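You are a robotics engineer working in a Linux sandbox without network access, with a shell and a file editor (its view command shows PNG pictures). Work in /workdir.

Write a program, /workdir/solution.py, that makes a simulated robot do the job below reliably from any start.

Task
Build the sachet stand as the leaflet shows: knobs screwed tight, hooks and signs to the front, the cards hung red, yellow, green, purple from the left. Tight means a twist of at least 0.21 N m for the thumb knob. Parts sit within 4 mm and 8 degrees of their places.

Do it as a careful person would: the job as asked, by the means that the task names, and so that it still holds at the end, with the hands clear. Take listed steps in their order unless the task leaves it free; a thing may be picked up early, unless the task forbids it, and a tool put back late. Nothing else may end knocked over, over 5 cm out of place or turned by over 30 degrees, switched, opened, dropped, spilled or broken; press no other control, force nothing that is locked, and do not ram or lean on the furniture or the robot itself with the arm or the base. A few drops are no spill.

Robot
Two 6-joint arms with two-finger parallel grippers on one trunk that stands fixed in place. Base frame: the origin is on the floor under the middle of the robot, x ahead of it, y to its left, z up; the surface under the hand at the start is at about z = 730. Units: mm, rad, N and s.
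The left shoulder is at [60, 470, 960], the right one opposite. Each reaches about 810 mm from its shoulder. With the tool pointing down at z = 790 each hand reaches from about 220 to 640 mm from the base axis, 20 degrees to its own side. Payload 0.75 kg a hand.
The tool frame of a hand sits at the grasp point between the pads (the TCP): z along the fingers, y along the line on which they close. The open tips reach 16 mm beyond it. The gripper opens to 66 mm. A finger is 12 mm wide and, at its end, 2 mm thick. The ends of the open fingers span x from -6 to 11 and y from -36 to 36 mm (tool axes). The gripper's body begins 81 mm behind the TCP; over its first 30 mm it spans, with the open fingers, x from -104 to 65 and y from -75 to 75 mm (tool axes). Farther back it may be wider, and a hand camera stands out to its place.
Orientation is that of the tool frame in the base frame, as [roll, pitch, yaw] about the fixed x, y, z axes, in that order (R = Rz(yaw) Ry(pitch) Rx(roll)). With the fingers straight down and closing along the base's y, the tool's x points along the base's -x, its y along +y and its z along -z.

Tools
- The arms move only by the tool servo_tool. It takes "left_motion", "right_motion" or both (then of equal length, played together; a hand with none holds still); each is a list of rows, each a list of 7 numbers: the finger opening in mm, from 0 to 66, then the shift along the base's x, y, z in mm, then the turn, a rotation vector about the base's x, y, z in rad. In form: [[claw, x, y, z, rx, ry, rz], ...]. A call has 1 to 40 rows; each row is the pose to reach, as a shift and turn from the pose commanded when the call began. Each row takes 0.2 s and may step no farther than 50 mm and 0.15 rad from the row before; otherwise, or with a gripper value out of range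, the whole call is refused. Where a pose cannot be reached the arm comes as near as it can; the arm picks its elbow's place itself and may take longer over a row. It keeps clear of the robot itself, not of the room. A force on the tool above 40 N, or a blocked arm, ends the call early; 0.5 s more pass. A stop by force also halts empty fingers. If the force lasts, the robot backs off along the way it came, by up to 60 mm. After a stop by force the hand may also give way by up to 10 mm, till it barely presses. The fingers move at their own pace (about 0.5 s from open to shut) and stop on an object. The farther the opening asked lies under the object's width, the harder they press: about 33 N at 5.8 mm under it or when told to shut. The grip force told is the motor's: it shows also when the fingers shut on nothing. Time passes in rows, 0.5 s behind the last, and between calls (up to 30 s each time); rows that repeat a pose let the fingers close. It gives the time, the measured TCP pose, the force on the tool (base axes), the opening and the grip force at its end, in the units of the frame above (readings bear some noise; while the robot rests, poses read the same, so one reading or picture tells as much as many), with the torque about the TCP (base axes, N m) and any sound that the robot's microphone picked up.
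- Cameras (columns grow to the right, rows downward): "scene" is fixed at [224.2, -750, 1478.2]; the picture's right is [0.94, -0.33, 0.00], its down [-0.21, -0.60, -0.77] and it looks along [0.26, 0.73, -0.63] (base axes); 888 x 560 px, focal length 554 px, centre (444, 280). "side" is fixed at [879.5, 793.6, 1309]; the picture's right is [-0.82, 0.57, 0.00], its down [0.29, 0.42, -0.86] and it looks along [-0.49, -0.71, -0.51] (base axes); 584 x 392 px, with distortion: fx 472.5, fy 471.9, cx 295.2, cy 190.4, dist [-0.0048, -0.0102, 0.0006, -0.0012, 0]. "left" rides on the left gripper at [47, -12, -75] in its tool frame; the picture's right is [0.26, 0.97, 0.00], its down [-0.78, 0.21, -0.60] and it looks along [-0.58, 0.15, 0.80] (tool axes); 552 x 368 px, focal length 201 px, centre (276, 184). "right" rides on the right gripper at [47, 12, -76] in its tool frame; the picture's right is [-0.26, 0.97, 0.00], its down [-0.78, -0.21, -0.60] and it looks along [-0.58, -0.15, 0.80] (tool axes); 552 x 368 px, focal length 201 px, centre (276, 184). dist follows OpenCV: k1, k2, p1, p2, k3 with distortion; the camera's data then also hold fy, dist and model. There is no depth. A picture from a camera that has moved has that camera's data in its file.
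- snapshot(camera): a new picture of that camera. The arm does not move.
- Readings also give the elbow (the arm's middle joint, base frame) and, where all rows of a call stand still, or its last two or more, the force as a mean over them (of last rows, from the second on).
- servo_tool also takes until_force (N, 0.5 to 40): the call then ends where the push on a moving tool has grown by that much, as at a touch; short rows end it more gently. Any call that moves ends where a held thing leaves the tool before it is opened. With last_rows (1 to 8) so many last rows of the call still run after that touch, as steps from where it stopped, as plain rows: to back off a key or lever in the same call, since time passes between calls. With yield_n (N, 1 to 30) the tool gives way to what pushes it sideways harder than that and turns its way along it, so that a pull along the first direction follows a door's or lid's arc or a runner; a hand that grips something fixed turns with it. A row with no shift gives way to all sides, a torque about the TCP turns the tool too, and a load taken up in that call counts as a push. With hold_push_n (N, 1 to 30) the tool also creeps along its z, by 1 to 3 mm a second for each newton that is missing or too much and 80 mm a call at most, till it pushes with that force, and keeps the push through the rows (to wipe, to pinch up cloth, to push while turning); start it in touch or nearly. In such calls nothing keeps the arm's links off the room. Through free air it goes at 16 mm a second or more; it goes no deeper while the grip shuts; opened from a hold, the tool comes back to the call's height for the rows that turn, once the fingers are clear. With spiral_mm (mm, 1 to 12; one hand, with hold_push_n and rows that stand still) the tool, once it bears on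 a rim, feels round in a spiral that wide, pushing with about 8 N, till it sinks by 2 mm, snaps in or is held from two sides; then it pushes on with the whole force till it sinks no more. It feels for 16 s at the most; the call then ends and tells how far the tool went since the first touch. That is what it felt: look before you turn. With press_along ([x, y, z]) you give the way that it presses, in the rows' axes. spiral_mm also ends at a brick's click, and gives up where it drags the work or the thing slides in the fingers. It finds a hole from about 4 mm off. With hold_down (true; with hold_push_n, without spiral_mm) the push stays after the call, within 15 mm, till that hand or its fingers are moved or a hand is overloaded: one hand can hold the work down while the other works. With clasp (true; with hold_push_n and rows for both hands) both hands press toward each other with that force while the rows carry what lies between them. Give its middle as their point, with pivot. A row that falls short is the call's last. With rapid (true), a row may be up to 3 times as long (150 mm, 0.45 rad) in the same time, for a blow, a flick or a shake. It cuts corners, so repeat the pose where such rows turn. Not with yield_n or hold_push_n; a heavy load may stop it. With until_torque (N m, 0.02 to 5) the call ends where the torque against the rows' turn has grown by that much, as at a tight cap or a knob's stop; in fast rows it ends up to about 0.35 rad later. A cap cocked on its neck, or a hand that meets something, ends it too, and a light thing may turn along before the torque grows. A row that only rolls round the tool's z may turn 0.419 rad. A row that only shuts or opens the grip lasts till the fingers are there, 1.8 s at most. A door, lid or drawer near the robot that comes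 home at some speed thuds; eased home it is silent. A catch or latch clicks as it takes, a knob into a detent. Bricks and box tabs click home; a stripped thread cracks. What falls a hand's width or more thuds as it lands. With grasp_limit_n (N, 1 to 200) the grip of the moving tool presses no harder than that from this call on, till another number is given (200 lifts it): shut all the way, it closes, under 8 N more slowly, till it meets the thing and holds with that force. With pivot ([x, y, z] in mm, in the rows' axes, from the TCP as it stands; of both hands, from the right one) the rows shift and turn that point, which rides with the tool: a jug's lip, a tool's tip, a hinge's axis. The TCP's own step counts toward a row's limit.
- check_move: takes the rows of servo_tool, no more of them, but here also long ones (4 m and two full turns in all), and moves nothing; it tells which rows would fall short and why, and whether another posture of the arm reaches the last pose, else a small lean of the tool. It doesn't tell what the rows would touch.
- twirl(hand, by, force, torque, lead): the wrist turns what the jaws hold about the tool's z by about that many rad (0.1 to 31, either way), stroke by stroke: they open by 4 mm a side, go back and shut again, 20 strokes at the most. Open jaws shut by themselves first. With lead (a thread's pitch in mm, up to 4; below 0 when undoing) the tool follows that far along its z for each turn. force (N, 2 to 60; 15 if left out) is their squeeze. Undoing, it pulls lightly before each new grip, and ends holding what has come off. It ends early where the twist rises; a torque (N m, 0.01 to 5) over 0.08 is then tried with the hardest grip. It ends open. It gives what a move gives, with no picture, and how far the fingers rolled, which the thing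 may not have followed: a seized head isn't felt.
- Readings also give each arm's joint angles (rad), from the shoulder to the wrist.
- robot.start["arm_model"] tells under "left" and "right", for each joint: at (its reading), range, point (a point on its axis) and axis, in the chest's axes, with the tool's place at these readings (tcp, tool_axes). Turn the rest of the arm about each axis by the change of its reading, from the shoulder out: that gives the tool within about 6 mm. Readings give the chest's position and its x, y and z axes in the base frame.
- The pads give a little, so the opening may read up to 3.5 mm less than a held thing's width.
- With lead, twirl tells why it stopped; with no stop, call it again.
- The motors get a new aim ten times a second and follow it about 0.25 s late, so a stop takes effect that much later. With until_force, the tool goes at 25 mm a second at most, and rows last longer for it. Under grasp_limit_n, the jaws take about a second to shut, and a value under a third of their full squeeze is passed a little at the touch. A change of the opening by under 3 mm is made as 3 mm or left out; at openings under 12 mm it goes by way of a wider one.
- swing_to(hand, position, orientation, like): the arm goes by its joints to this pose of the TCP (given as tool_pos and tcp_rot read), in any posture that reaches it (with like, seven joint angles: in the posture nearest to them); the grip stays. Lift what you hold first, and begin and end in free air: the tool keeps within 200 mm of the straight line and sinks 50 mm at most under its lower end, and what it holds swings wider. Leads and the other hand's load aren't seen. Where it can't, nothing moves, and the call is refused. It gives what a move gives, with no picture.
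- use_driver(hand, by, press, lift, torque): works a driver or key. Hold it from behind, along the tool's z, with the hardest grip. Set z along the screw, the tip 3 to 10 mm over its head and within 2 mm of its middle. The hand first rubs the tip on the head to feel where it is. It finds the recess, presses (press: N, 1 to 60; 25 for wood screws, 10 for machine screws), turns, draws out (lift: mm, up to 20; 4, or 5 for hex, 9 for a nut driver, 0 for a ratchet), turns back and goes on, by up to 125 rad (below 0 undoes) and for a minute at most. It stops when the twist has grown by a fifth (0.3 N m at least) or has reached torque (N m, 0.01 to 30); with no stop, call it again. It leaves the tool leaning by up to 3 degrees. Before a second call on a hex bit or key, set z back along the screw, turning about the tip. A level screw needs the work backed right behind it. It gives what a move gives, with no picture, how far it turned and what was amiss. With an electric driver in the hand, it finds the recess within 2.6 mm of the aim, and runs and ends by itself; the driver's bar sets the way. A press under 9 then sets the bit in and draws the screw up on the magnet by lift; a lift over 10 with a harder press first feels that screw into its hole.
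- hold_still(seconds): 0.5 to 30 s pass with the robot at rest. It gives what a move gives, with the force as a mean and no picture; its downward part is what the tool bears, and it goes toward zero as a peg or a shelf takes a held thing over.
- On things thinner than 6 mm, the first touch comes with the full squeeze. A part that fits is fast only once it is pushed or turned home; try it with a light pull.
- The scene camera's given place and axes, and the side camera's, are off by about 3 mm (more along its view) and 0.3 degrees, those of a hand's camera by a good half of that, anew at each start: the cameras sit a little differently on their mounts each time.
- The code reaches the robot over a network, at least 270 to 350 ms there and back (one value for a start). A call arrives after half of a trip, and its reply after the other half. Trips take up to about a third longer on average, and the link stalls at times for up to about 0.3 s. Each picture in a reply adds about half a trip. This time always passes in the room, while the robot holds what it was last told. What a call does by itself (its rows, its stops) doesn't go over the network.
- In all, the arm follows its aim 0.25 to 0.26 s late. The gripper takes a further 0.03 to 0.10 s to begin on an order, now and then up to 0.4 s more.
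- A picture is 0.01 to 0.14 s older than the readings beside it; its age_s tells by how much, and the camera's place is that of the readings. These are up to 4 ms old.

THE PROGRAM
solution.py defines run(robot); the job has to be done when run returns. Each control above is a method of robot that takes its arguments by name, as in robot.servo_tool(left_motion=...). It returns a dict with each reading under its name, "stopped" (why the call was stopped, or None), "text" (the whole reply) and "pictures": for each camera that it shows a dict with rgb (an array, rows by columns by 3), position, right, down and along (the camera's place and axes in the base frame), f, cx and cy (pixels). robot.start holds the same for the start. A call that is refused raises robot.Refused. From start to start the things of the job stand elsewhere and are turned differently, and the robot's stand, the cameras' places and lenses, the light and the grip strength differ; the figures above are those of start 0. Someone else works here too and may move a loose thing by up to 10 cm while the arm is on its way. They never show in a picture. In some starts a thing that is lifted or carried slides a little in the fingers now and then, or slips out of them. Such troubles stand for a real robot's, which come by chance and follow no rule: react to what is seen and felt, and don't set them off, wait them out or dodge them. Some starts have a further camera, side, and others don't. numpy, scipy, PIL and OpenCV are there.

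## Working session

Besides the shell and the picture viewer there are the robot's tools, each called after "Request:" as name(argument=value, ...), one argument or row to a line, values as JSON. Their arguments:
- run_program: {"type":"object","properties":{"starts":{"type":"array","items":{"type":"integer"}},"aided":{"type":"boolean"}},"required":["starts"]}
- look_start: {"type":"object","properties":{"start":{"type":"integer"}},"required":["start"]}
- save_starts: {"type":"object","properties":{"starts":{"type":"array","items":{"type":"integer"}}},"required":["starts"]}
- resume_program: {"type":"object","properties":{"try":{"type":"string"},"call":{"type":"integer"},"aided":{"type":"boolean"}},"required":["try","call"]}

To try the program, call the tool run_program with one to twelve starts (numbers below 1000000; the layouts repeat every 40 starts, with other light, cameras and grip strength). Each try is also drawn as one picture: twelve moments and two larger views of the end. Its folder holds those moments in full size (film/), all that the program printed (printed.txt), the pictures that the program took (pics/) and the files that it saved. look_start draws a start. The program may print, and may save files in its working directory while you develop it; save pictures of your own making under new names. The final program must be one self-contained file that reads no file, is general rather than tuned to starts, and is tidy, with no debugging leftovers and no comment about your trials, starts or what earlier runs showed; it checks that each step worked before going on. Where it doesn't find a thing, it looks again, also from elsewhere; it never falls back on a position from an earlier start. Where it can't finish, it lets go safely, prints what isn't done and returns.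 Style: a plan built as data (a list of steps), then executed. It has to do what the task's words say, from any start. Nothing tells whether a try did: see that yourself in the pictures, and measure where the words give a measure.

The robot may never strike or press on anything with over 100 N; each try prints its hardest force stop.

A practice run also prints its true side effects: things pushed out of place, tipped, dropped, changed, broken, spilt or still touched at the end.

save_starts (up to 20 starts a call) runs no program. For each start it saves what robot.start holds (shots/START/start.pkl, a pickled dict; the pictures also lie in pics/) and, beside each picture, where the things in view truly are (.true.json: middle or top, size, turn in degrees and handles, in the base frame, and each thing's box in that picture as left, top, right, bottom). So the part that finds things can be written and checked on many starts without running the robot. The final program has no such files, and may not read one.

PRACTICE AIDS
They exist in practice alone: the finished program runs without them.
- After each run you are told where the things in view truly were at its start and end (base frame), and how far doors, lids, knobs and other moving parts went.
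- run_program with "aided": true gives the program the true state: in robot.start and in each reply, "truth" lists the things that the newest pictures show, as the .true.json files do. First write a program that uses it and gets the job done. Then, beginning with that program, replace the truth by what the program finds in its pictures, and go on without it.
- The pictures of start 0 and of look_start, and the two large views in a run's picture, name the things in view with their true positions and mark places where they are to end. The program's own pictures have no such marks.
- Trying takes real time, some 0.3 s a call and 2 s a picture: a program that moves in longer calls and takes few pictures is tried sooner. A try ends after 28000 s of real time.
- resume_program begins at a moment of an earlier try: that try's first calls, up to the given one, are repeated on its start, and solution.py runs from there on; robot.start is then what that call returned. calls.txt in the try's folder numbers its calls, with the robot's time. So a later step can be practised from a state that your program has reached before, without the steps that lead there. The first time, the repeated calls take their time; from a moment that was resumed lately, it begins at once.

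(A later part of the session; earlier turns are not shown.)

Request:
run_program(
  starts=[40,41,42,50,53,55,56,57,58,59,60,61],
  aided=true,
)

```text
start 40: the program ran to its end; ended at 453 s after 198 calls; force stops 3, the hardest at 40 N; side effects: none; picture: runs/046_start40/film.png
truly, at the start (base frame, mm): sachet stand foot middle [444.0, -43.0, 755.0], turned 6.0 degrees; sachet price plate middle [331.0, -356.0, 764.0], turned -79.0 degrees; cross bar middle [399.0, 453.0, 745.0], turned -180.0 degrees; square post middle [532.0, 364.0, 851.0], turned -90.0 degrees; square post middle [532.0, 294.0, 851.0], turned -90.0 degrees; display hook middle [346.0, 358.0, 754.0], turned -90.0 degrees; display hook middle [346.0, 310.0, 754.0], turned -90.0 degrees; display hook middle [346.0, 262.0, 754.0], turned -90.0 degrees; display hook middle [347.0, 214.0, 754.0], turned -90.0 degrees; spice header middle [419.0, -339.0, 769.0], turned -79.0 degrees; chilli sachet card middle [536.0, -283.0, 813.0], turned -79.0 degrees; turmeric sachet card middle [560.0, -409.0, 813.0], turned -79.0 degrees; mint sachet card middle [524.0, -221.0, 813.0], turned -79.0 degrees; masala sachet card middle [548.0, -346.0, 813.0], turned -79.0 degrees; thumb knob middle [537.0, 229.0, 746.0], turned -90.0 degrees; thumb knob middle [467.0, 229.0, 746.0], turned -90.0 degrees
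truly, at the end (base frame, mm): sachet stand foot middle [379.0, -10.0, 755.0], turned -66.0 degrees; sachet price plate middle [331.0, -356.0, 764.0], turned -79.0 degrees; cross bar middle [399.0, 453.0, 745.0], turned -180.0 degrees; square post middle [532.0, 364.0, 851.0], turned -90.0 degrees; square post middle [532.0, 294.0, 851.0], turned -90.0 degrees; display hook middle [346.0, 358.0, 754.0], turned -90.0 degrees; display hook middle [346.0, 310.0, 754.0], turned -90.0 degrees; display hook middle [346.0, 262.0, 754.0], turned -90.0 degrees; display hook middle [347.0, 214.0, 754.0], turned -90.0 degrees; spice header middle [419.0, -339.0, 769.0], turned -79.0 degrees; chilli sachet card middle [536.0, -283.0, 813.0], turned -79.0 degrees; turmeric sachet card middle [560.0, -409.0, 813.0], turned -79.0 degrees; mint sachet card middle [524.0, -221.0, 813.0], turned -79.0 degrees; masala sachet card middle [548.0, -346.0, 813.0], turned -79.0 degrees; thumb knob middle [537.0, 229.0, 746.0], turned -90.0 degrees; thumb knob middle [467.0, 229.0, 746.0], turned -90.0 degrees
failed at 3 bring the foot within reach

start 41: the simulator could not run this start; take another

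start 42: the simulator could not run this start; take another

start 50: the program ran to its end; ended at 3406 s after 1121 calls; force stops 7, the hardest at 40 N; side effects: sachet masala on the floor; picture: runs/046_start50/film.png
truly, at the start (base frame, mm): sachet stand foot middle [420.0, -86.0, 755.0], turned -176.0 degrees; sachet price plate middle [320.0, -411.0, 764.0], turned -93.0 degrees; cross bar middle [460.0, 371.0, 753.0], turned 3.0 degrees; square post middle [573.0, 323.0, 851.0], turned -87.0 degrees; square post middle [576.0, 253.0, 851.0], turned -87.0 degrees; display hook middle [387.0, 309.0, 754.0], turned -87.0 degrees; display hook middle [390.0, 261.0, 754.0], turned -87.0 degrees; display hook middle [392.0, 213.0, 754.0], turned -87.0 degrees; display hook middle [394.0, 165.0, 754.0], turned -87.0 degrees; spice header middle [410.0, -415.0, 769.0], turned -93.0 degrees; chilli sachet card middle [536.0, -389.0, 813.0], turned -93.0 degrees; turmeric sachet card middle [530.0, -517.0, 813.0], turned -93.0 degrees; mint sachet card middle [539.0, -325.0, 813.0], turned -93.0 degrees; masala sachet card middle [533.0, -453.0, 813.0], turned -93.0 degrees; thumb knob middle [584.0, 188.0, 746.0], turned -87.0 degrees; thumb knob middle [499.0, 177.0, 746.0], turned -23.0 degrees
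truly, at the end (base frame, mm): sachet stand foot middle [335.0, -70.0, 755.0], turned -91.0 degrees; sachet price plate middle [287.0, -69.0, 764.0], turned -91.0 degrees; cross bar middle [364.0, -71.0, 945.0], turned -91.0 degrees; square post middle [361.0, -205.0, 851.0], turned -92.0 degrees; square post middle [367.0, 63.0, 851.0], turned -92.0 degrees; display hook middle [300.0, -166.0, 743.0], turned -86.0 degrees; display hook middle [328.0, 23.0, 953.0], turned -91.0 degrees; display hook middle [488.0, 2.0, 735.0], turned -133.0 degrees; display hook middle [485.0, -122.0, 735.0], turned 177.0 degrees; spice header middle [410.0, -415.0, 769.0], turned -93.0 degrees; chilli sachet card middle [323.0, 23.0, 897.0], turned -91.0 degrees; turmeric sachet card middle [337.0, -40.0, 769.0], turned -90.0 degrees; mint sachet card middle [366.0, -102.0, 745.0], turned -92.0 degrees; masala sachet card middle [84.0, -286.0, 4.0], turned -81.0 degrees; thumb knob middle [366.0, 63.0, 960.0], turned -141.0 degrees; thumb knob middle [361.0, -205.0, 960.0], turned -175.0 degrees
capped at 19 hang the purple card

start 53: the program ran to its end; ended at 2480 s after 934 calls; force stops 1, the hardest at 40 N; side effects: none; picture: runs/046_start53/film.png
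truly, at the start (base frame, mm): sachet stand foot middle [430.0, 14.0, 755.0], turned 9.0 degrees; sachet price plate middle [331.0, -355.0, 764.0], turned -78.0 degrees; cross bar middle [445.0, 376.0, 753.0], turned 3.0 degrees; square post middle [558.0, 329.0, 851.0], turned -87.0 degrees; square post middle [562.0, 259.0, 851.0], turned -87.0 degrees; display hook middle [373.0, 314.0, 754.0], turned -87.0 degrees; display hook middle [376.0, 266.0, 754.0], turned -87.0 degrees; display hook middle [378.0, 218.0, 754.0], turned -87.0 degrees; display hook middle [381.0, 170.0, 754.0], turned -87.0 degrees; spice header middle [419.0, -336.0, 769.0], turned -78.0 degrees; chilli sachet card middle [534.0, -278.0, 813.0], turned -78.0 degrees; turmeric sachet card middle [562.0, -403.0, 813.0], turned -78.0 degrees; mint sachet card middle [521.0, -215.0, 813.0], turned -78.0 degrees; masala sachet card middle [548.0, -340.0, 813.0], turned -78.0 degrees; thumb knob middle [570.0, 194.0, 746.0], turned -87.0 degrees; thumb knob middle [501.0, 191.0, 746.0], turned -87.0 degrees
truly, at the end (base frame, mm): sachet stand foot middle [313.0, -62.0, 755.0], turned -88.0 degrees; sachet price plate middle [265.0, -63.0, 764.0], turned -88.0 degrees; cross bar middle [342.0, -61.0, 945.0], turned -88.0 degrees; square post middle [349.0, -194.0, 851.0], turned -89.0 degrees; square post middle [337.0, 74.0, 851.0], turned -88.0 degrees; display hook middle [308.0, -155.0, 953.0], turned -88.0 degrees; display hook middle [298.0, -35.0, 760.0], turned -87.0 degrees; display hook middle [304.0, -93.0, 952.0], turned -88.0 degrees; display hook middle [300.0, 31.0, 953.0], turned -88.0 degrees; spice header middle [353.0, -60.0, 972.0], turned -88.0 degrees; chilli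 sachet card middle [295.0, 31.0, 898.0], turned -87.0 degrees; turmeric sachet card middle [260.0, 29.0, 742.0], turned 79.0 degrees; mint sachet card middle [303.0, -93.0, 896.0], turned -88.0 degrees; masala sachet card middle [301.0, -155.0, 897.0], turned -89.0 degrees; thumb knob middle [348.0, -195.0, 960.0], turned -127.0 degrees; sachet board middle [439.0, -332.0, 749.0], turned -78.0 degrees
failed at 21 see that all parts have kept their places

start 55: the program ran to its end; ended at 2942 s after 1046 calls; force stops 1, the hardest at 40 N; side effects: none; picture: runs/046_start55/film.png
truly, at the start (base frame, mm): sachet stand foot middle [451.0, -146.0, 755.0], turned -21.0 degrees; sachet price plate middle [320.0, -408.0, 764.0], turned -90.0 degrees; cross bar middle [413.0, 301.0, 753.0], turned 2.0 degrees; square post middle [525.0, 253.0, 851.0], turned -88.0 degrees; square post middle [528.0, 183.0, 851.0], turned -88.0 degrees; display hook middle [340.0, 240.0, 754.0], turned -88.0 degrees; display hook middle [342.0, 192.0, 754.0], turned -88.0 degrees; display hook middle [344.0, 145.0, 754.0], turned -88.0 degrees; display hook middle [346.0, 97.0, 754.0], turned -88.0 degrees; spice header middle [410.0, -408.0, 769.0], turned -90.0 degrees; chilli sachet card middle [535.0, -376.0, 813.0], turned -90.0 degrees; turmeric sachet card middle [535.0, -504.0, 813.0], turned -90.0 degrees; mint sachet card middle [535.0, -312.0, 813.0], turned -90.0 degrees; masala sachet card middle [535.0, -440.0, 813.0], turned -90.0 degrees; thumb knob middle [547.0, 118.0, 746.0], turned -154.0 degrees; thumb knob middle [466.0, 115.0, 746.0], turned -88.0 degrees
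truly, at the end (base frame, mm): sachet stand foot middle [307.0, -111.0, 755.0], turned -94.0 degrees; sachet price plate middle [259.0, -107.0, 764.0], turned -94.0 degrees; cross bar middle [335.0, -113.0, 945.0], turned -94.0 degrees; square post middle [327.0, -246.0, 851.0], turned -95.0 degrees; square post middle [346.0, 21.0, 851.0], turned -95.0 degrees; display hook middle [320.0, -82.0, 743.0], turned -96.0 degrees; display hook middle [426.0, -185.0, 735.0], turned -15.0 degrees; display hook middle [289.0, -203.0, 952.0], turned -94.0 degrees; display hook middle [304.0, -18.0, 953.0], turned -94.0 degrees; spice header middle [347.0, -115.0, 972.0], turned -94.0 degrees; chilli sachet card middle [297.0, -17.0, 897.0], turned -94.0 degrees; turmeric sachet card middle [268.0, -9.0, 742.0], turned 72.0 degrees; mint sachet card middle [302.0, -135.0, 771.0], turned -98.0 degrees; masala sachet card middle [286.0, -203.0, 895.0], turned -94.0 degrees; thumb knob middle [345.0, 21.0, 960.0], turned 98.0 degrees; thumb knob middle [326.0, -246.0, 960.0], turned 137.0 degrees
failed at 21 see that all parts have kept their places

start 56: the simulator could not run this start; take another

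start 57: the program ran to its end; ended at 2762 s after 1063 calls; force stops 4, the hardest at 40 N; side effects: sachet masala on the floor; sachet hook is still touched; picture: runs/046_start57/film.png
truly, at the start (base frame, mm): sachet stand foot middle [488.0, -6.0, 755.0], turned 120.0 degrees; sachet price plate middle [350.0, -316.0, 764.0], turned -90.0 degrees; cross bar middle [428.0, 418.0, 753.0], turned -1.0 degrees; square post middle [538.0, 364.0, 851.0], turned -91.0 degrees; square post middle [537.0, 294.0, 851.0], turned -91.0 degrees; display hook middle [352.0, 361.0, 754.0], turned -91.0 degrees; display hook middle [352.0, 313.0, 754.0], turned -91.0 degrees; display hook middle [351.0, 265.0, 754.0], turned -91.0 degrees; display hook middle [351.0, 217.0, 754.0], turned -91.0 degrees; spice header middle [440.0, -315.0, 769.0], turned -90.0 degrees; chilli sachet card middle [565.0, -282.0, 813.0], turned -90.0 degrees; turmeric sachet card middle [566.0, -410.0, 813.0], turned -90.0 degrees; mint sachet card middle [565.0, -218.0, 813.0], turned -90.0 degrees; masala sachet card middle [566.0, -346.0, 813.0], turned -90.0 degrees; thumb knob middle [541.0, 229.0, 746.0], turned -91.0 degrees; thumb knob middle [471.0, 229.0, 746.0], turned -91.0 degrees
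truly, at the end (base frame, mm): sachet stand foot middle [319.0, -11.0, 755.0], turned -89.0 degrees; sachet price plate middle [273.0, -12.0, 764.0], turned -89.0 degrees; cross bar middle [347.0, -11.0, 945.0], turned -89.0 degrees; square post middle [351.0, -145.0, 851.0], turned -89.0 degrees; square post middle [345.0, 124.0, 851.0], turned -89.0 degrees; display hook middle [307.0, 82.0, 954.0], turned -89.0 degrees; display hook middle [309.0, -42.0, 953.0], turned -89.0 degrees; display hook middle [308.0, 19.0, 954.0], turned -89.0 degrees; spice header middle [356.0, -11.0, 972.0], turned -89.0 degrees; chilli sachet card middle [292.0, 83.0, 897.0], turned -90.0 degrees; turmeric sachet card middle [283.0, 19.0, 895.0], turned -90.0 degrees; mint sachet card middle [304.0, -42.0, 897.0], turned -89.0 degrees; masala sachet card middle [250.0, -173.0, 4.0], turned 174.0 degrees; thumb knob middle [350.0, -145.0, 960.0], turned -24.0 degrees; thumb knob middle [345.0, 124.0, 960.0], turned 162.0 degrees; stand frame board middle [432.0, 313.0, 751.0], turned -90.0 degrees
failed at 21 see that all parts have kept their places

start 58: the program ran to its end; ended at 3408 s after 1327 calls; force stops 9, the hardest at 40 N; side effects: sachet masala on the floor; picture: runs/046_start58/film.png
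truly, at the start (base frame, mm): sachet stand foot middle [463.0, -61.0, 755.0], turned 62.0 degrees; sachet price plate middle [373.0, -396.0, 764.0], turned -86.0 degrees; cross bar middle [472.0, 395.0, 746.0], turned -18.0 degrees; square post middle [615.0, 305.0, 851.0], turned -90.0 degrees; square post middle [615.0, 235.0, 851.0], turned -90.0 degrees; display hook middle [429.0, 300.0, 754.0], turned -90.0 degrees; display hook middle [429.0, 252.0, 754.0], turned -90.0 degrees; display hook middle [465.0, 209.0, 750.0], turned -86.0 degrees; display hook middle [429.0, 156.0, 754.0], turned -90.0 degrees; spice header middle [463.0, -389.0, 769.0], turned -86.0 degrees; chilli sachet card middle [585.0, -348.0, 813.0], turned -86.0 degrees; turmeric sachet card middle [595.0, -476.0, 813.0], turned -86.0 degrees; mint sachet card middle [580.0, -284.0, 813.0], turned -86.0 degrees; masala sachet card middle [590.0, -412.0, 813.0], turned -86.0 degrees; thumb knob middle [620.0, 170.0, 746.0], turned -90.0 degrees; thumb knob middle [569.0, 171.0, 746.0], turned -159.0 degrees
truly, at the end (base frame, mm): sachet stand foot middle [356.0, -66.0, 755.0], turned -89.0 degrees; sachet price plate middle [312.0, -68.0, 764.0], turned -89.0 degrees; cross bar middle [384.0, -65.0, 945.0], turned -89.0 degrees; square post middle [382.0, 68.0, 851.0], turned -179.0 degrees; square post middle [389.0, -199.0, 851.0], turned -179.0 degrees; display hook middle [344.0, -34.0, 953.0], turned -89.0 degrees; display hook middle [347.0, -96.0, 953.0], turned -89.0 degrees; display hook middle [349.0, -143.0, 743.0], turned -118.0 degrees; display hook middle [344.0, 27.0, 953.0], turned -89.0 degrees; spice header middle [463.0, -389.0, 769.0], turned -86.0 degrees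; chilli sachet card middle [341.0, 27.0, 897.0], turned -90.0 degrees; turmeric sachet card middle [340.0, -34.0, 896.0], turned -88.0 degrees; mint sachet card middle [341.0, -95.0, 897.0], turned -88.0 degrees; masala sachet card middle [172.0, -252.0, 4.0], turned 123.0 degrees; thumb knob middle [382.0, 68.0, 960.0], turned 105.0 degrees; thumb knob middle [389.0, -199.0, 960.0], turned 53.0 degrees
capped at 19 hang the purple card

start 59: the program ran to its end; ended at 2727 s after 1030 calls; force stops 2, the hardest at 40 N; side effects: sachet hook on the floor; picture: runs/046_start59/film.png
truly, at the start (base frame, mm): sachet stand foot middle [494.0, -71.0, 755.0], turned -17.0 degrees; sachet price plate middle [386.0, -374.0, 764.0], turned -89.0 degrees; cross bar middle [482.0, 404.0, 749.0], turned -2.0 degrees; square post middle [612.0, 302.0, 851.0], turned -98.0 degrees; square post middle [602.0, 233.0, 851.0], turned -98.0 degrees; display hook middle [427.0, 323.0, 754.0], turned -98.0 degrees; display hook middle [420.0, 275.0, 754.0], turned -98.0 degrees; display hook middle [414.0, 228.0, 754.0], turned -98.0 degrees; display hook middle [407.0, 180.0, 754.0], turned -98.0 degrees; spice header middle [476.0, -372.0, 769.0], turned -89.0 degrees; chilli sachet card middle [601.0, -338.0, 813.0], turned -89.0 degrees; turmeric sachet card middle [603.0, -466.0, 813.0], turned -89.0 degrees; mint sachet card middle [600.0, -274.0, 813.0], turned -89.0 degrees; masala sachet card middle [602.0, -402.0, 813.0], turned -89.0 degrees; thumb knob middle [593.0, 176.0, 746.0], turned -75.0 degrees; thumb knob middle [529.0, 178.0, 746.0], turned -98.0 degrees
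truly, at the end (base frame, mm): sachet stand foot middle [360.0, -67.0, 755.0], turned -93.0 degrees; sachet price plate middle [314.0, -65.0, 764.0], turned -93.0 degrees; cross bar middle [388.0, -69.0, 945.0], turned -93.0 degrees; square post middle [397.0, 65.0, 851.0], turned -94.0 degrees; square post middle [383.0, -203.0, 851.0], turned 176.0 degrees; display hook middle [351.0, -35.0, 954.0], turned -93.0 degrees; display hook middle [355.0, 26.0, 953.0], turned -93.0 degrees; display hook middle [348.0, -98.0, 953.0], turned -93.0 degrees; spice header middle [398.0, -70.0, 972.0], turned -93.0 degrees; chilli sachet card middle [349.0, 26.0, 897.0], turned -93.0 degrees; turmeric sachet card middle [333.0, -34.0, 897.0], turned -94.0 degrees; mint sachet card middle [344.0, -98.0, 897.0], turned -93.0 degrees; thumb knob middle [396.0, 65.0, 960.0], turned 145.0 degrees; thumb knob middle [382.0, -203.0, 960.0], turned 141.0 degrees; sachet board middle [496.0, -372.0, 749.0], turned -89.0 degrees; stand frame board middle [501.0, 267.0, 751.0], turned -97.0 degrees
failed at 21 see that all parts have kept their places

start 60: the program ran to its end; ended at 3402 s after 1327 calls; force stops 12, the hardest at 40 N; side effects: none; picture: runs/046_start60/film.png
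truly, at the start (base frame, mm): sachet stand foot middle [435.0, 33.0, 755.0], turned -180.0 degrees; sachet price plate middle [323.0, -274.0, 764.0], turned -84.0 degrees; cross bar middle [500.0, 445.0, 745.0], turned 94.0 degrees; square post middle [565.0, 389.0, 851.0], turned -93.0 degrees; square post middle [561.0, 319.0, 851.0], turned -93.0 degrees; display hook middle [379.0, 393.0, 754.0], turned -93.0 degrees; display hook middle [377.0, 345.0, 754.0], turned -93.0 degrees; display hook middle [374.0, 297.0, 754.0], turned -93.0 degrees; display hook middle [372.0, 250.0, 754.0], turned -93.0 degrees; spice header middle [413.0, -266.0, 769.0], turned -84.0 degrees; chilli sachet card middle [534.0, -222.0, 813.0], turned -84.0 degrees; turmeric sachet card middle [547.0, -349.0, 813.0], turned -84.0 degrees; mint sachet card middle [528.0, -158.0, 813.0], turned -84.0 degrees; masala sachet card middle [541.0, -285.0, 813.0], turned -84.0 degrees; thumb knob middle [563.0, 254.0, 746.0], turned -93.0 degrees; thumb knob middle [493.0, 257.0, 746.0], turned -93.0 degrees
truly, at the end (base frame, mm): sachet stand foot middle [312.0, 28.0, 755.0], turned -90.0 degrees; sachet price plate middle [266.0, 28.0, 764.0], turned -90.0 degrees; cross bar middle [342.0, 28.0, 945.0], turned -90.0 degrees; square post middle [342.0, -106.0, 851.0], turned -91.0 degrees; square post middle [341.0, 163.0, 851.0], turned -90.0 degrees; display hook middle [303.0, 121.0, 953.0], turned -90.0 degrees; display hook middle [296.0, -66.0, 748.0], turned -89.0 degrees; display hook middle [304.0, -3.0, 953.0], turned -90.0 degrees; display hook middle [303.0, 58.0, 953.0], turned -90.0 degrees; spice header middle [414.0, -265.0, 769.0], turned -85.0 degrees; chilli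 sachet card middle [297.0, 121.0, 897.0], turned -89.0 degrees; turmeric sachet card middle [300.0, 58.0, 897.0], turned -89.0 degrees; mint sachet card middle [297.0, -3.0, 897.0], turned -90.0 degrees; masala sachet card middle [248.0, -64.0, 742.0], turned -89.0 degrees; thumb knob middle [342.0, -106.0, 960.0], turned 112.0 degrees; thumb knob middle [340.0, 163.0, 960.0], turned -128.0 degrees
capped at 19 hang the purple card

start 61: the program ran to its end; ended at 1679 s after 609 calls; force stops 0; side effects: none; picture: runs/046_start61/film.png
truly, at the start (base frame, mm): sachet stand foot middle [500.0, -59.0, 755.0], turned -72.0 degrees; sachet price plate middle [346.0, -389.0, 764.0], turned -89.0 degrees; cross bar middle [445.0, 377.0, 753.0], turned 10.0 degrees; square post middle [562.0, 343.0, 851.0], turned -80.0 degrees; square post middle [573.0, 274.0, 851.0], turned -80.0 degrees; display hook middle [379.0, 308.0, 754.0], turned -80.0 degrees; display hook middle [387.0, 260.0, 754.0], turned -80.0 degrees; display hook middle [395.0, 213.0, 754.0], turned -80.0 degrees; display hook middle [403.0, 166.0, 754.0], turned -80.0 degrees; spice header middle [436.0, -387.0, 769.0], turned -89.0 degrees; chilli sachet card middle [561.0, -352.0, 813.0], turned -89.0 degrees; turmeric sachet card middle [563.0, -480.0, 813.0], turned -89.0 degrees; mint sachet card middle [559.0, -288.0, 813.0], turned -89.0 degrees; masala sachet card middle [562.0, -416.0, 813.0], turned -89.0 degrees; thumb knob middle [589.0, 211.0, 746.0], turned -80.0 degrees; thumb knob middle [527.0, 211.0, 746.0], turned 140.0 degrees
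truly, at the end (base frame, mm): sachet stand foot middle [330.0, -61.0, 755.0], turned -89.0 degrees; sachet price plate middle [282.0, -61.0, 764.0], turned -89.0 degrees; cross bar middle [360.0, -59.0, 945.0], turned -90.0 degrees; square post middle [361.0, -195.0, 851.0], turned -179.0 degrees; square post middle [358.0, 73.0, 851.0], turned -89.0 degrees; display hook middle [380.0, 308.0, 754.0], turned -80.0 degrees; display hook middle [387.0, 260.0, 754.0], turned -80.0 degrees; display hook middle [395.0, 213.0, 754.0], turned -80.0 degrees; display hook middle [403.0, 166.0, 754.0], turned -80.0 degrees; spice header middle [435.0, -387.0, 769.0], turned -89.0 degrees; chilli sachet card middle [559.0, -352.0, 813.0], turned -89.0 degrees; turmeric sachet card middle [562.0, -480.0, 813.0], turned -89.0 degrees; mint sachet card middle [557.0, -288.0, 813.0], turned -89.0 degrees; masala sachet card middle [560.0, -416.0, 813.0], turned -89.0 degrees; thumb knob middle [589.0, 211.0, 746.0], turned -80.0 degrees; thumb knob middle [663.0, 166.0, 744.0], turned -118.0 degrees
failed at 8 set the right knob on its stud
```

```bash
cd /workdir && for s in 50 53 55 57 58 59 60; do echo "=== $s"; grep -a "!!\|SHIFTED\|CRASH\|threaded\|hung\|== 1[6-9]\|== 2" runs/046_start$s/log.txt | awk '{c=$1; gsub(/\[/,"",c); print}' | cut -c1-110 | awk '/== 16/{f=1} f' | head -24; done
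```

```text
=== 50
[772 1849] == 16 hang the red card rss 398
[794 1927] SHIFTED red card 0.1 -0.0 -10.0
[800 1937]   threaded 16.9
[803 1944] hung [-3.2 -2.1 -9.8 | 0.1 0.6 0.1] sd 1.8 1.6 1.9 Fz 1
[807 1949] SHIFTED red card 0.0 0.0 0.0
[807 1949] == 17 hang the yellow card rss 398
[812 1974] SHIFTED yellow card 0.0 0.0 0.0
[830 2019]   threaded 15.5
[833 2027] hung [-2.0 -1.6 -7.6 | 0.1 0.7 0.3] sd 1.6 1.6 1.7 Fz -1
[837 2031] == 18 hang the green card rss 398
[865 2113]   threaded 15.4
[868 2121] hung [-1.1 -2.0 -6.2 | 0.2 0.5 0.0] sd 1.4 1.5 1.5 Fz 3
[872 2126] == 19 hang the purple card rss 398
[895 2194]   threaded 15.9
[898 2203] hung [-0.9 -2.0 -6.7 | -0.0 0.7 0.0] sd 1.4 1.5 1.5 Fz 1
[902 2208] !! hang the purple card: the purple card is not where it was
[939 2396] !! hang the purple card: the bar is not to be seen
[970 2561] !! hang the purple card: the bar is not to be seen
[1009 2858] !! hang the purple card: the bar is not to be seen
[1047 3068] !! hang the purple card: the bar is not to be seen
[1072 3194] !! hang the purple card: the foot is not to be seen
[1110 3359] !! hang the purple card: the bar is not to be seen
=== 53
[707 1755] == 16 hang the red card rss 491
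[733 1842]   threaded 16.1
[736 1850] hung [-1.3 -0.9 -7.4 | -0.1 0.5 0.1] sd 1.7 1.6 1.9 Fz 2
[740 1855] == 17 hang the yellow card rss 491
[767 1936]   threaded 16.1
[770 1944] hung [-0.8 -1.6 -5.9 | -0.2 0.6 0.1] sd 1.6 1.6 1.7 Fz -2
[774 1949] == 18 hang the green card rss 491
[792 2014] SHIFTED green card 0.1 0.0 -10.0
[798 2024]   threaded 15.5
[801 2032] hung [-1.3 -1.2 -5.3 | 0.5 0.6 0.3] sd 1.4 1.5 1.6 Fz -2
[805 2036] == 19 hang the purple card rss 491
[823 2090] SHIFTED purple card 0.0 0.0 -10.0
[829 2101]   threaded 15.2
[832 2109] hung [-1.8 -0.8 -7.9 | 0.1 0.4 0.1] sd 1.4 1.6 1.5 Fz -4
[836 2114] SHIFTED purple card 0.0 0.0 0.0
[836 2114] == 20 put the header into the bar's slot rss 491
[863 2181] SHIFTED header 0.0 0.0 0.0
[867 2188] == 21 see that all parts have kept their places rss 491
[896 2331] !! see that all parts have kept their places: the hook 2 is not to be seen
[931 2471] !! see that all parts have kept their places: the hook 2 is not to be seen
=== 55
[801 2003] == 16 hang the red card rss 376
[823 2104] SHIFTED red card 0.0 -0.0 -10.0
[826 2109] SHIFTED red card 0.0 0.0 0.0
[829 2115]   threaded 15.8
[832 2123] hung [-2.0 -0.4 -0.7 | 0.4 1.3 0.2] sd 1.7 1.4 2.0 Fz -2
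[836 2128] == 17 hang the yellow card rss 376
[841 2150] SHIFTED yellow card 0.0 0.0 0.0
[860 2226]   threaded 14.7
[863 2234] hung [-0.5 -1.1 -5.0 | 0.3 0.7 0.2] sd 1.4 1.5 1.6 Fz -3
[867 2239] == 18 hang the green card rss 376
[883 2303] SHIFTED green card 0.0 0.0 0.0
[889 2316]   threaded 16.6
[892 2325] hung [-1.1 -0.4 -4.0 | 0.3 0.9 -0.2] sd 1.4 1.5 1.4 Fz 3
[896 2330] == 19 hang the purple card rss 376
[921 2403]   threaded 15.9
[924 2412] hung [-1.1 -1.2 -5.1 | 0.1 0.6 0.0] sd 1.4 1.5 1.4 Fz 1
[928 2416] == 20 put the header into the bar's slot rss 399
[963 2504] == 21 see that all parts have kept their places rss 434
[999 2694] !! see that all parts have kept their places: the plate is not to be seen
[1043 2928] !! see that all parts have kept their places: the hook 2 has left its place
=== 57
[838 2049] == 16 hang the red card rss 432
[862 2117]   threaded 17.1
[865 2125] hung [-2.0 -1.2 -2.7 | 0.0 1.4 0.3] sd 1.8 1.4 2.3 Fz 2
[869 2130] == 17 hang the yellow card rss 432
[874 2151] SHIFTED yellow card 0.0 0.0 0.0
[896 2211]   threaded 16.4
[899 2220] hung [-0.3 -2.5 -6.9 | -0.4 0.7 0.1] sd 1.7 1.5 1.8 Fz -0
[903 2224] == 18 hang the green card rss 432
[932 2313]   threaded 15.0
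[935 2322] hung [-0.7 -0.0 0.7 | 0.6 1.5 0.1] sd 1.6 1.4 1.8 Fz 4
[939 2326] == 19 hang the purple card rss 432
[968 2408]   threaded 15.8
[971 2418] hung [-0.9 -3.3 -7.8 | 0.0 0.2 0.2] sd 1.5 1.5 1.5 Fz -0
[975 2422] == 20 put the header into the bar's slot rss 432
[1005 2502] == 21 see that all parts have kept their places rss 432
[1031 2629] !! see that all parts have kept their places: the hook 3 is not to be seen
[1060 2752] !! see that all parts have kept their places: the hook 3 is not to be seen
=== 58
[974 2283] == 16 hang the red card rss 454
[1003 2366]   threaded 16.3
[1006 2374] hung [-1.1 -2.9 -5.9 | -0.2 0.6 0.3] sd 1.8 1.6 2.1 Fz -3
[1010 2378] == 17 hang the yellow card rss 454
[1027 2443] SHIFTED yellow card -0.0 -0.0 -10.0
[1033 2453]   threaded 15.1
[1036 2461] hung [0.6 -1.0 -7.9 | 0.1 0.4 -0.0] sd 1.6 1.6 1.8 Fz 5
[1040 2465] == 18 hang the green card rss 454
[1044 2482] SHIFTED green card 0.0 0.0 0.0
[1064 2535]   threaded 16.1
[1067 2543] hung [-1.1 -1.8 -2.0 | 0.4 1.1 0.2] sd 1.8 1.3 1.9 Fz -0
[1071 2547] == 19 hang the purple card rss 454
[1097 2634]   threaded 14.5
[1100 2643] hung [-0.3 -2.5 -8.7 | -0.1 0.4 0.2] sd 1.5 1.5 1.6 Fz 1
[1104 2647] !! hang the purple card: the purple card is not where it was
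[1131 2772] !! hang the purple card: the purple card is not to be seen
[1154 2850] !! hang the purple card: the purple card is not to be seen
[1177 2925] !! hang the purple card: the purple card is not to be seen
[1200 3001] !! hang the purple card: the purple card is not to be seen
[1223 3076] !! hang the purple card: the purple card is not to be seen
[1246 3151] !! hang the purple card: the purple card is not to be seen
[1269 3225] !! hang the purple card: the purple card is not to be seen
[1292 3301] !! hang the purple card: the purple card is not to be seen
[1315 3374] !! hang the purple card: the purple card is not to be seen
=== 59
[706 1778] == 16 hang the red card rss 422
[730 1854]   threaded 15.9
[733 1862] hung [-0.7 0.0 2.0 | 0.2 1.1 -0.1] sd 1.7 1.4 2.1 Fz -6
[737 1866] == 17 hang the yellow card rss 422
[759 1932] SHIFTED yellow card -0.1 0.0 -10.0
[762 1938] SHIFTED yellow card 0.0 0.0 0.0
[768 1947]   threaded 16.3
[771 1955] hung [-1.3 -2.7 -5.7 | 0.1 0.7 0.3] sd 1.7 1.7 1.9 Fz 1
[775 1959] SHIFTED yellow card 0.0 0.0 0.0
[775 1959] == 18 hang the green card rss 422
[799 2028]   threaded 15.8
[802 2037] hung [-1.1 1.7 3.1 | 0.8 1.6 -0.0] sd 1.7 1.3 1.8 Fz -1
[806 2041] == 19 hang the purple card rss 422
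[831 2109]   threaded 15.9
[834 2118] hung [-0.3 0.3 -5.0 | 0.4 0.4 0.0] sd 1.5 1.5 1.5 Fz -3
[838 2122] == 20 put the header into the bar's slot rss 422
[868 2204] SHIFTED header 0.0 0.0 0.0
[868 2204] !! put the header into the bar's slot: the header does not sit in its place
[878 2231] !! put the header into the bar's slot: the left tray has been moved
[933 2361] SHIFTED header 0.0 0.0 0.0
[933 2361] !! put the header into the bar's slot: the header does not sit in its place
[958 2427] SHIFTED header 0.0 0.0 0.0
[972 2459] == 21 see that all parts have kept their places rss 422
[998 2588] !! see that all parts have kept their places: the hook 4 is not to be seen
=== 60
[954 2229] == 16 hang the red card rss 462
[982 2314]   threaded 15.8
[985 2325] hung [-1.0 2.0 1.8 | 0.4 1.5 -0.1] sd 1.9 1.4 2.3 Fz 4
[989 2329] == 17 hang the yellow card rss 462
[994 2352] SHIFTED yellow card 0.0 0.0 0.0
[1012 2399]   threaded 16.4
[1015 2407] hung [-1.3 -2.1 -5.9 | -0.0 0.8 0.5] sd 1.7 1.6 2.0 Fz -2
[1019 2412] == 18 hang the green card rss 462
[1042 2485]   threaded 15.7
[1045 2494] hung [-0.2 -0.9 1.8 | 0.4 1.4 0.0] sd 1.7 1.5 1.9 Fz 2
[1049 2498] == 19 hang the purple card rss 462
[1078 2583]   threaded 16.5
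[1081 2592] hung [-0.2 -2.4 -6.5 | 0.1 0.4 -0.3] sd 1.5 1.5 1.6 Fz -1
[1085 2597] !! hang the purple card: the purple card is not where it was
[1110 2706] !! hang the purple card: the purple card is not to be seen
[1134 2790] !! hang the purple card: the purple card is not to be seen
[1157 2872] !! hang the purple card: the purple card is not to be seen
[1180 2946] !! hang the purple card: the purple card is not to be seen
[1202 3020] !! hang the purple card: the purple card is not to be seen
[1226 3096] !! hang the purple card: the purple card is not to be seen
[1247 3162] !! hang the purple card: the purple card is not to be seen
[1271 3237] !! hang the purple card: the purple card is not to be seen
[1294 3305] !! hang the purple card: the purple card is not to be seen
[1315 3368] !! hang the purple card: the purple card is not to be seen
```

```bash
cd /workdir && sed -n '/== 17/,/== 19/p' runs/046_start53/log.txt | cut -c1-200; ls runs/046_start53/o | grep jpg | awk '$0>="0760" && $0<="0800"' | tr '\n' ' '; cat O
```

```text
[740 1855] == 17 hang the yellow card rss 491
[741 1855]   way yellow card 0.0 [('right', 12, 0, 'hook 2', 0)]
[746 1882]   look right z2.3 yellow:80/67 RT:96/344 header:97/49 green:84/45 purple:79/69 (0.1s)
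[746 1882]   verify yellow card 1.5 moved 1.4 0.8 0.0 est [ 559. -405.  813.] y-77 t0 truth d[3.3 2.4 0.1] y-78 t0
[748 1885]   look right z0.9 yellow:74/80 RT:96/316 header:97/45 green:81/56 purple:75/79 (0.1s)
[752 1894] took yellow card (560.6 -415.7 888.0 | 179.7 0.1 -77.3) gap 1.6 sq 33 F [ 0. -1.  0.]
[755 1901] lifted (560.7 -416.6 940.3 | 179.3 -0.0 -77.2) gap 1.6 sq 33 F [ 8.  1. -2.]
[759 1927]   witness far 228 tilt 55 toward -29 vs own 72 closing 135
[761 1927]   look left z2.5 h2:84/44 foot:80/89 plate:85/7 red:92/101 p1:97/49 p2:100/74 h1:100/8 h4:67/39 k2:89/60 bar:73/154 (0.2s)
[761 1927]   look right z3.0 h2:92/90 foot:93/184 plate:94/51 red:28/5 h3:86/172 bar:92/419 (0.4s)
[761 1927]   look left z2.0 yellow:100/44 (0.0s)
[761 1927]   look right z0.9 yellow:78/36 (0.0s)
[761 1927]   held yellow card in tool -9.7 -0.6 74.9 | y-88 t1 truth d[1.5 1.9 0.1] y-89 t0 | ref  d[2.1 0.5 0.3] y-88 t0
[764 1931]   look left z1.5 h2:86/38 foot:83/93 plate:91/12 red:93/100 p1:96/53 p2:100/75 h1:94/18 h3:60/5 h4:61/38 k1:65/20 k2:94/59 bar:79/163 (0.1s)
[764 1931]   look right z1.6 h2:88/59 foot:78/219 plate:96/25 h3:90/170 bar:90/425 (0.2s)
[764 1931]   look left z0.8 yellow:100/44 (0.0s)
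[764 1931]   look right z0.5 yellow:85/34 (0.0s)
[764 1931]   held yellow card in tool -9.3 -0.5 75.1 | y-88 t0 truth d[1.7 1.7 0.1] y-88 t1 | ref  d[2.1 0.4 0.3] y-88 t0
[766 1936]   look left z1.5 bar:79/174 red:93/103 p1:98/53 p2:100/74 h1:84/38 h2:82/26 h3:81/16 h4:60/37 k1:62/29 k2:94/59 (0.2s)
[767 1936]   look right z1.5 bar:85/412 h2:93/30 h3:88/186 (0.1s)
[767 1936]   threaded 16.1
[770 1944] hung [-0.8 -1.6 -5.9 | -0.2 0.6 0.1] sd 1.6 1.6 1.7 Fz -2
[774 1949]   look right z3.0 yellow:48/71 foot:90/121 plate:83/49 red:63/53 p2:28/28 h2:60/54 h3:91/123 h4:57/36 k2:84/33 bar:82/410 (0.5s)
[774 1949]   look left z2.3 yellow:65/62 foot:87/90 plate:91/12 red:93/100 p1:98/52 p2:100/74 h1:77/38 h2:67/38 h3:85/42 h4:56/38 k1:58/29 k2:95/59 bar:76/222 (0.1s)
[774 1949]   verify yellow card 0.4 moved -3.2 -0.6 -0.3 est [293. -33. 897.] y-91 t1 truth d[ 4.6  1.7 -0.1] y-86 t1
[774 1949]   look right z1.5 yellow:77/71 (0.0s)
[774 1949]   look left z2.4 yellow:92/57 (0.0s)
[774 1949] seated yellow card -1.1 -1.9 -0.4 est [297. -33. 897.] y-85 t2 truth d[1.2 1.7 0.1] y-86 t1
[774 1949] == 18 hang the green card rss 491
[775 1949]   way green card 0.0 [('right', 8, 0, 'hook 3', 0)]
[780 1974]   look right z2.6 green:77/62 RT:95/422 foot:77/125 header:97/35 purple:80/61 p1:100/68 (0.1s)
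[780 1974]   verify green card 2.0 moved 0.3 -0.8 0.0 est [ 518. -218.  813.] y-78 t0 truth d[2.5 3.3 0.1] y-78 t0
[782 1977]   look right z1.3 green:76/93 RT:92/449 foot:85/151 header:100/43 purple:76/73 p1:96/57 (0.2s)
[784 1982] took green card (521.5 -233.5 888.2 | -179.8 0.0 101.5) gap 1.6 sq 33 F [-4. -1. -0.]
[787 1989] lifted (522.1 -232.7 943.2 | -179.7 -0.0 101.5) gap 1.6 sq 33 F [-1. -1. -1.]
[790 2014]   witness far 229 tilt 55 toward -30 vs own 53 closing 46
[792 2014]   look left z3.7 h3:80/35 foot:83/259 plate:82/40 red:92/160 yellow:93/97 p1:77/27 p2:89/56 h2:50/6 h4:69/18 k2:84/40 bar:68/101 (0.3s)
[792 2014]   look right z3.9 h3:90/198 foot:91/271 plate:95/24 p1:97/44 h1:80/36 k1:87/17 bar:82/291 (0.2s)
[792 2014] SHIFTED green card 0.1 0.0 -10.0
[792 2014]   look left z2.3 green:93/83 (0.0s)
[792 2014]   look right z3.8 green:63/93 (0.0s)
[792 2014]   held green card in tool 14.2 -0.8 74.5 | y-87 t1 truth d[ 3.9  0.5 -1.7] y-89 t0 | ref  d[2.8 0.  0.2] y-88 t0
[795 2019]   look left z2.0 h3:77/33 foot:85/267 plate:87/40 red:91/164 yellow:91/101 p1:78/50 p2:94/55 h1:80/5 h2:57/7 h4:67/19 k2:89/43 bar:69/90 (0.1s)
[795 2019]   look right z1.7 h3:91/197 foot:82/222 plate:92/25 p1:99/38 bar:79/308 (0.2s)
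[795 2019]   look left z1.0 green:93/77 (0.0s)
[795 2019]   look right z0.9 green:61/93 (0.0s)
[795 2019]   held green card in tool 14.4 -1.0 75.3 | y-88 t0 truth d[ 4.8  1.  -1.2] y-90 t0 | ref  d[2.8 0.1 0.1] y-88 t0
[797 2024]   look left z1.2 bar:61/71 red:91/164 yellow:90/102 p1:86/60 p2:96/56 h1:100/10 h2:62/8 h3:72/26 h4:59/20 k2:77/48 (0.2s)
[798 2024]   look right z1.0 bar:75/329 yellow:16/8 p1:71/26 h3:86/175 (0.2s)
[798 2024]   threaded 15.5
[801 2032] hung [-1.3 -1.2 -5.3 | 0.5 0.6 0.3] sd 1.4 1.5 1.6 Fz -2
[805 2036]   look right z1.5 green:72/77 foot:98/109 plate:95/47 yellow:44/30 h1:75/24 h3:51/118 bar:84/276 (0.4s)
[805 2036]   look left z2.3 green:84/83 foot:84/274 plate:90/40 red:92/163 yellow:91/103 p1:85/61 p2:92/56 h1:87/34 h2:75/8 h3:57/33 h4:69/20 k2:82/48 bar:64/101 (0.1s)
[805 2036]   verify green card 3.0 moved 0.0 0.4 -0.6 est [298. -94. 898.] y-86 t1 truth d[ 4.4  0.7 -0.6] y-88 t2
[805 2036]   look right z1.4 green:82/73 (0.0s)
[805 2036]   look left z1.1 green:46/89 (0.0s)
[805 2036] seated green card -1.0 -1.9 -0.2 est [294. -95. 898.] y-89 t2 truth d[ 7.6  2.  -1.1] y-88 t2
[805 2036] == 19 hang the purple card rss 491
0760_left.jpg 0760_leftx.jpg 0761_right.jpg 0761_rightx.jpg 0763_left.jpg 0763_leftx.jpg 0764_right.jpg 0764_rightx.jpg 0766_left.jpg 0767_right.jpg 0773_right.jpg 0773_rightx.jpg 0774_left.jpg 0774_leftx.jpg 0780_right.jpg 0782_right.jpg 0791_left.jpg 0791_leftx.jpg 0792_right.jpg 0792_rightx.jpg 0794_left.jpg 0794_leftx.jpg 0795_right.jpg 0795_rightx.jpg 0797_left.jpg 0798_right.jpg #!/usr/bin/env python3
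# O run start scale cols call[:cam] ... -> v/a.png (last overlay of that call, or nearest earlier)
import sys,glob,os
sys.path.insert(0,'/workdir'); from mont import mont
run,start,scale,cols=sys.argv[1:5]; d='/workdir/runs/%03d_start%s/o/'%(int(run),start); fs=sorted(glob.glob(d+'[0-9]*.jpg')); out=[]
for a in sys.argv[5:]:
    n,_,cam=a.partition(':'); c=[f for f in fs if int(os.path.basename(f)[:4])<=int(n) and cam in os.path.basename(f)]
    last=os.path.basename(c[-1])[:4]; c=[f for f in c if os.path.basename(f)[:4]==last]; out.append(c[0] if not os.environ.get('X') else c[-1])
if os.path.exists('/workdir/v/a.png'): os.remove('/workdir/v/a.png')
mont(out,'/workdir/v/a.png',int(cols),float(scale),1.0)
```

```bash
cd /workdir && sed -n '/== 19/,/== 21/p' runs/046_start53/log.txt | cut -c1-190 | grep -av "look right z... purple:[0-9/]* (\|look left z... purple:[0-9/]* (\|look [a-z]* z... header:[0-9/]* ("
```

```text
[805 2036] == 19 hang the purple card rss 491
[806 2036]   way purple card 0.0 [('right', 0, 0, 'hook 1', 0)]
[809 2050]   look right z1.2 purple:84/64 RT:96/371 header:100/133 (0.1s)
[809 2050]   verify purple card 2.0 moved -0.4 0.2 0.0 est [ 545. -343.  813.] y-77 t0 truth d[3.4 3.3 0. ] y-78 t0
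[811 2053]   look right z0.9 purple:82/81 RT:96/375 header:100/154 (0.1s)
[815 2062] took purple card (542.6 -332.7 887.3 | -179.4 -0.1 102.8) gap 1.6 sq 34 F [-12.  -4.  -1.]
[818 2068] lifted (542.9 -332.8 940.5 | -179.1 0.1 102.9) gap 1.6 sq 33 F [-8. -2. -6.]
[821 2090]   witness far 229 tilt 76 toward -30 vs own 67 closing 34
[823 2090]   look left z4.1 h1:82/17 foot:56/12 red:89/123 yellow:99/206 green:87/167 p1:73/30 h2:38/17 h3:50/14 h4:37/37 bar:88/141 (0.4s)
[823 2090]   look right z5.8 h1:86/161 foot:91/203 plate:100/7 green:52/64 p1:90/61 h3:80/15 k1:97/86 bar:84/271 (0.3s)
[823 2090] SHIFTED purple card 0.0 0.0 -10.0
[823 2090]   held purple card in tool -11.7 -0.6 88.5 | y-88 t0 truth d[3.5 1.2 0.7] y-89 t0 | ref  d[1.4 1.3 0.1] y-88 t0
[826 2095]   look left z1.4 h1:84/19 foot:32/7 red:89/124 yellow:100/204 green:85/165 h2:21/21 h3:43/16 h4:38/36 bar:88/143 (0.2s)
[826 2095]   look right z1.5 h1:87/126 foot:71/152 plate:85/7 green:33/64 p1:95/47 h3:100/25 k1:100/21 bar:83/279 (0.3s)
[826 2095]   held purple card in tool -11.9 -0.6 88.5 | y-88 t0 truth d[3.1 1.7 0.1] y-88 t1 | ref  d[1.3 1.2 0. ] y-88 t0
[828 2101]   look left z3.1 bar:90/140 red:89/124 yellow:99/199 green:83/154 h1:80/10 h2:18/21 h3:52/19 h4:38/35 k1:54/7 k2:49/57 (0.4s)
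[829 2101]   look right z3.3 bar:82/299 green:57/72 p1:67/34 h1:92/90 h3:98/73 (0.2s)
[829 2101]   threaded 15.2
[832 2109] hung [-1.8 -0.8 -7.9 | 0.1 0.4 0.1] sd 1.4 1.6 1.5 Fz -4
[836 2114] SHIFTED purple card 0.0 0.0 0.0
[836 2114]   look right z3.3 purple:83/64 foot:89/92 plate:96/26 green:56/68 p1:87/8 h1:65/59 h3:77/88 bar:80/196 (0.3s)
[836 2114]   look left z3.7 purple:87/117 foot:83/26 red:86/122 yellow:98/201 green:91/154 p1:94/37 h1:25/20 h2:20/21 h3:52/19 h4:52/37 k1:67/25 bar:90/144 (0.3s)
[836 2114]   verify purple card 4.7 moved -1.9 1.6 1.5 est [ 298. -156.  898.] y-89 t0 truth d[ 3.8  1.  -1.5] y-89 t1
[836 2114] seated purple card -0.6 -2.4 0.8 est [ 298. -159.  898.] y-89 t2 truth d[ 3.9  4.1 -1.3] y-89 t1
[836 2114] == 20 put the header into the bar's slot rss 491
[837 2114]   way header 1.2 [('right', 1, 15, 'bar', 0)]
[840 2129]   look right z1.2 header:98/163 RT:97/409 (0.1s)
[840 2129]   verify header 4.9 moved 0.4 0.1 -0.0 est [ 416. -338.  769.] y-78 t0 truth d[2.6 2.  0.2] y-78 t0
[842 2134]   look right z0.7 header:98/187 RT:96/438 (0.1s)
[844 2139] took header (416.3 -341.4 794.2 | 179.8 -14.8 102.0) gap 2.8 sq 32 F [6. 1. 0.]
[846 2143] lifted (415.5 -341.2 832.1 | 179.9 -14.8 101.9) gap 2.8 sq 33 F [ 2. -0. -2.]
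[849 2156]   witness far 232 tilt 75 toward -120 vs own 45 closing 120
[851 2156]   look left z4.3 bar:90/187 foot:84/70 red:94/93 yellow:85/14 green:70/12 purple:75/12 p1:86/77 h1:50/17 h2:56/28 h3:38/13 h4:45/84 k1:56/39 k2:83/21 (0.5s)
[851 2156]   look right z3.5 bar:95/116 foot:98/104 plate:60/5 red:63/72 yellow:64/88 h2:77/63 h4:71/64 (0.2s)
[851 2156]   held header in tool -2.5 -0.2 26.0 | y-89 t2 truth d[ 2.  -0.   0.1] y-88 t2 | ref  d[ 1.1 -0.4  0.1] y-88 t0
[854 2160]   look left z1.4 bar:89/144 foot:86/72 red:95/89 purple:88/10 p1:88/76 h1:75/6 h2:85/7 h4:41/81 k1:67/39 k2:96/23 (0.2s)
[854 2160]   look right z2.3 bar:98/122 foot:96/107 plate:100/6 red:60/71 yellow:79/95 h2:69/83 h4:75/41 (0.2s)
[854 2160]   held header in tool -2.5 -0.2 25.5 | y-88 t2 truth d[ 1.7  0.2 -0.5] y-88 t2 | ref  d[ 1.2 -0.5  0.1] y-88 t0
[858 2167]   look left z0.9 bar:76/139 foot:84/70 red:95/92 purple:79/11 p1:90/75 h1:32/6 h4:37/84 k1:60/39 k2:92/23 (0.2s)
[858 2167]   look right z2.2 bar:97/122 foot:98/107 plate:100/6 red:52/73 yellow:74/100 green:77/9 h2:75/87 h4:65/38 (0.2s)
[858 2167]   held header in tool -2.6 -0.1 25.6 | y-88 t2 truth d[ 2.2  0.7 -0.2] y-87 t2 | ref  d[ 1.2 -0.6  0.1] y-88 t0
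[858 2167] hover [-2.2 0.4 4.3 | -0.1 1.6 -0.1] sd 0.3 0.2 0.3 Fz 4
[859 2176] feel_in [1.7 -2.3 -6.9 | -0.7 0.3 -0.2] sd 0.9 0.9 0.8 Fz 3
[860 2179] push_home [1.0 -0.3 -10.8 | -0.3 -0.2 -0.3] sd 1.2 1.1 1.0 Fz 22
[863 2181]   look left z1.7 bar:80/111 foot:84/73 red:96/91 purple:86/11 p1:84/75 h1:44/5 h4:47/84 k1:58/39 k2:81/25 (0.2s)
[863 2181]   look right z1.8 bar:94/128 foot:99/104 plate:100/7 red:65/53 yellow:70/118 green:47/21 h2:60/112 h4:42/7 (0.3s)
[863 2181] SHIFTED header 0.0 0.0 0.0
[863 2181]   held header in tool -2.0 -0.1 27.7 | y-88 t1 truth d[ 1.9 -0.6  1.2] y-88 t1 | ref  d[ 2.1 -0.8  0.1] y-88 t0
[863 2181]   home True -0.2 0.0 -1.5 tilt 0.8
[864 2185]   <servo_tool> heard: thud
[867 2188]   look right z4.0 header:99/170 foot:93/98 plate:100/7 red:73/48 yellow:20/89 green:76/21 purple:33/5 h1:86/45 h2:17/82 h3:45/26 h4:61/13 k1:91/58 bar:94/168 (0.8s)
[867 2188]   look left z1.3 header:67/117 foot:80/72 red:95/92 purple:70/10 p1:86/75 h4:44/85 k1:69/39 k2:92/26 bar:85/106 (0.2s)
[867 2188]   verify header 5.8 moved -0.5 -0.3 -1.1 est [351. -60. 972.] y-88 t1 truth d[ 2.5 -0.3  0.3] y-88 t0
[867 2188] seated header 0.2 -0.1 0.0 est [351. -60. 972.] y-88 t1 truth d[ 2.5 -0.3  0.3] y-88 t0
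[867 2188] == 21 see that all parts have kept their places rss 491
```

```bash
cd /workdir && ./O 46 53 0.8 2 767:right 774:left 851:right 863:right 867:right 836:left
```

```text
(no output)
```

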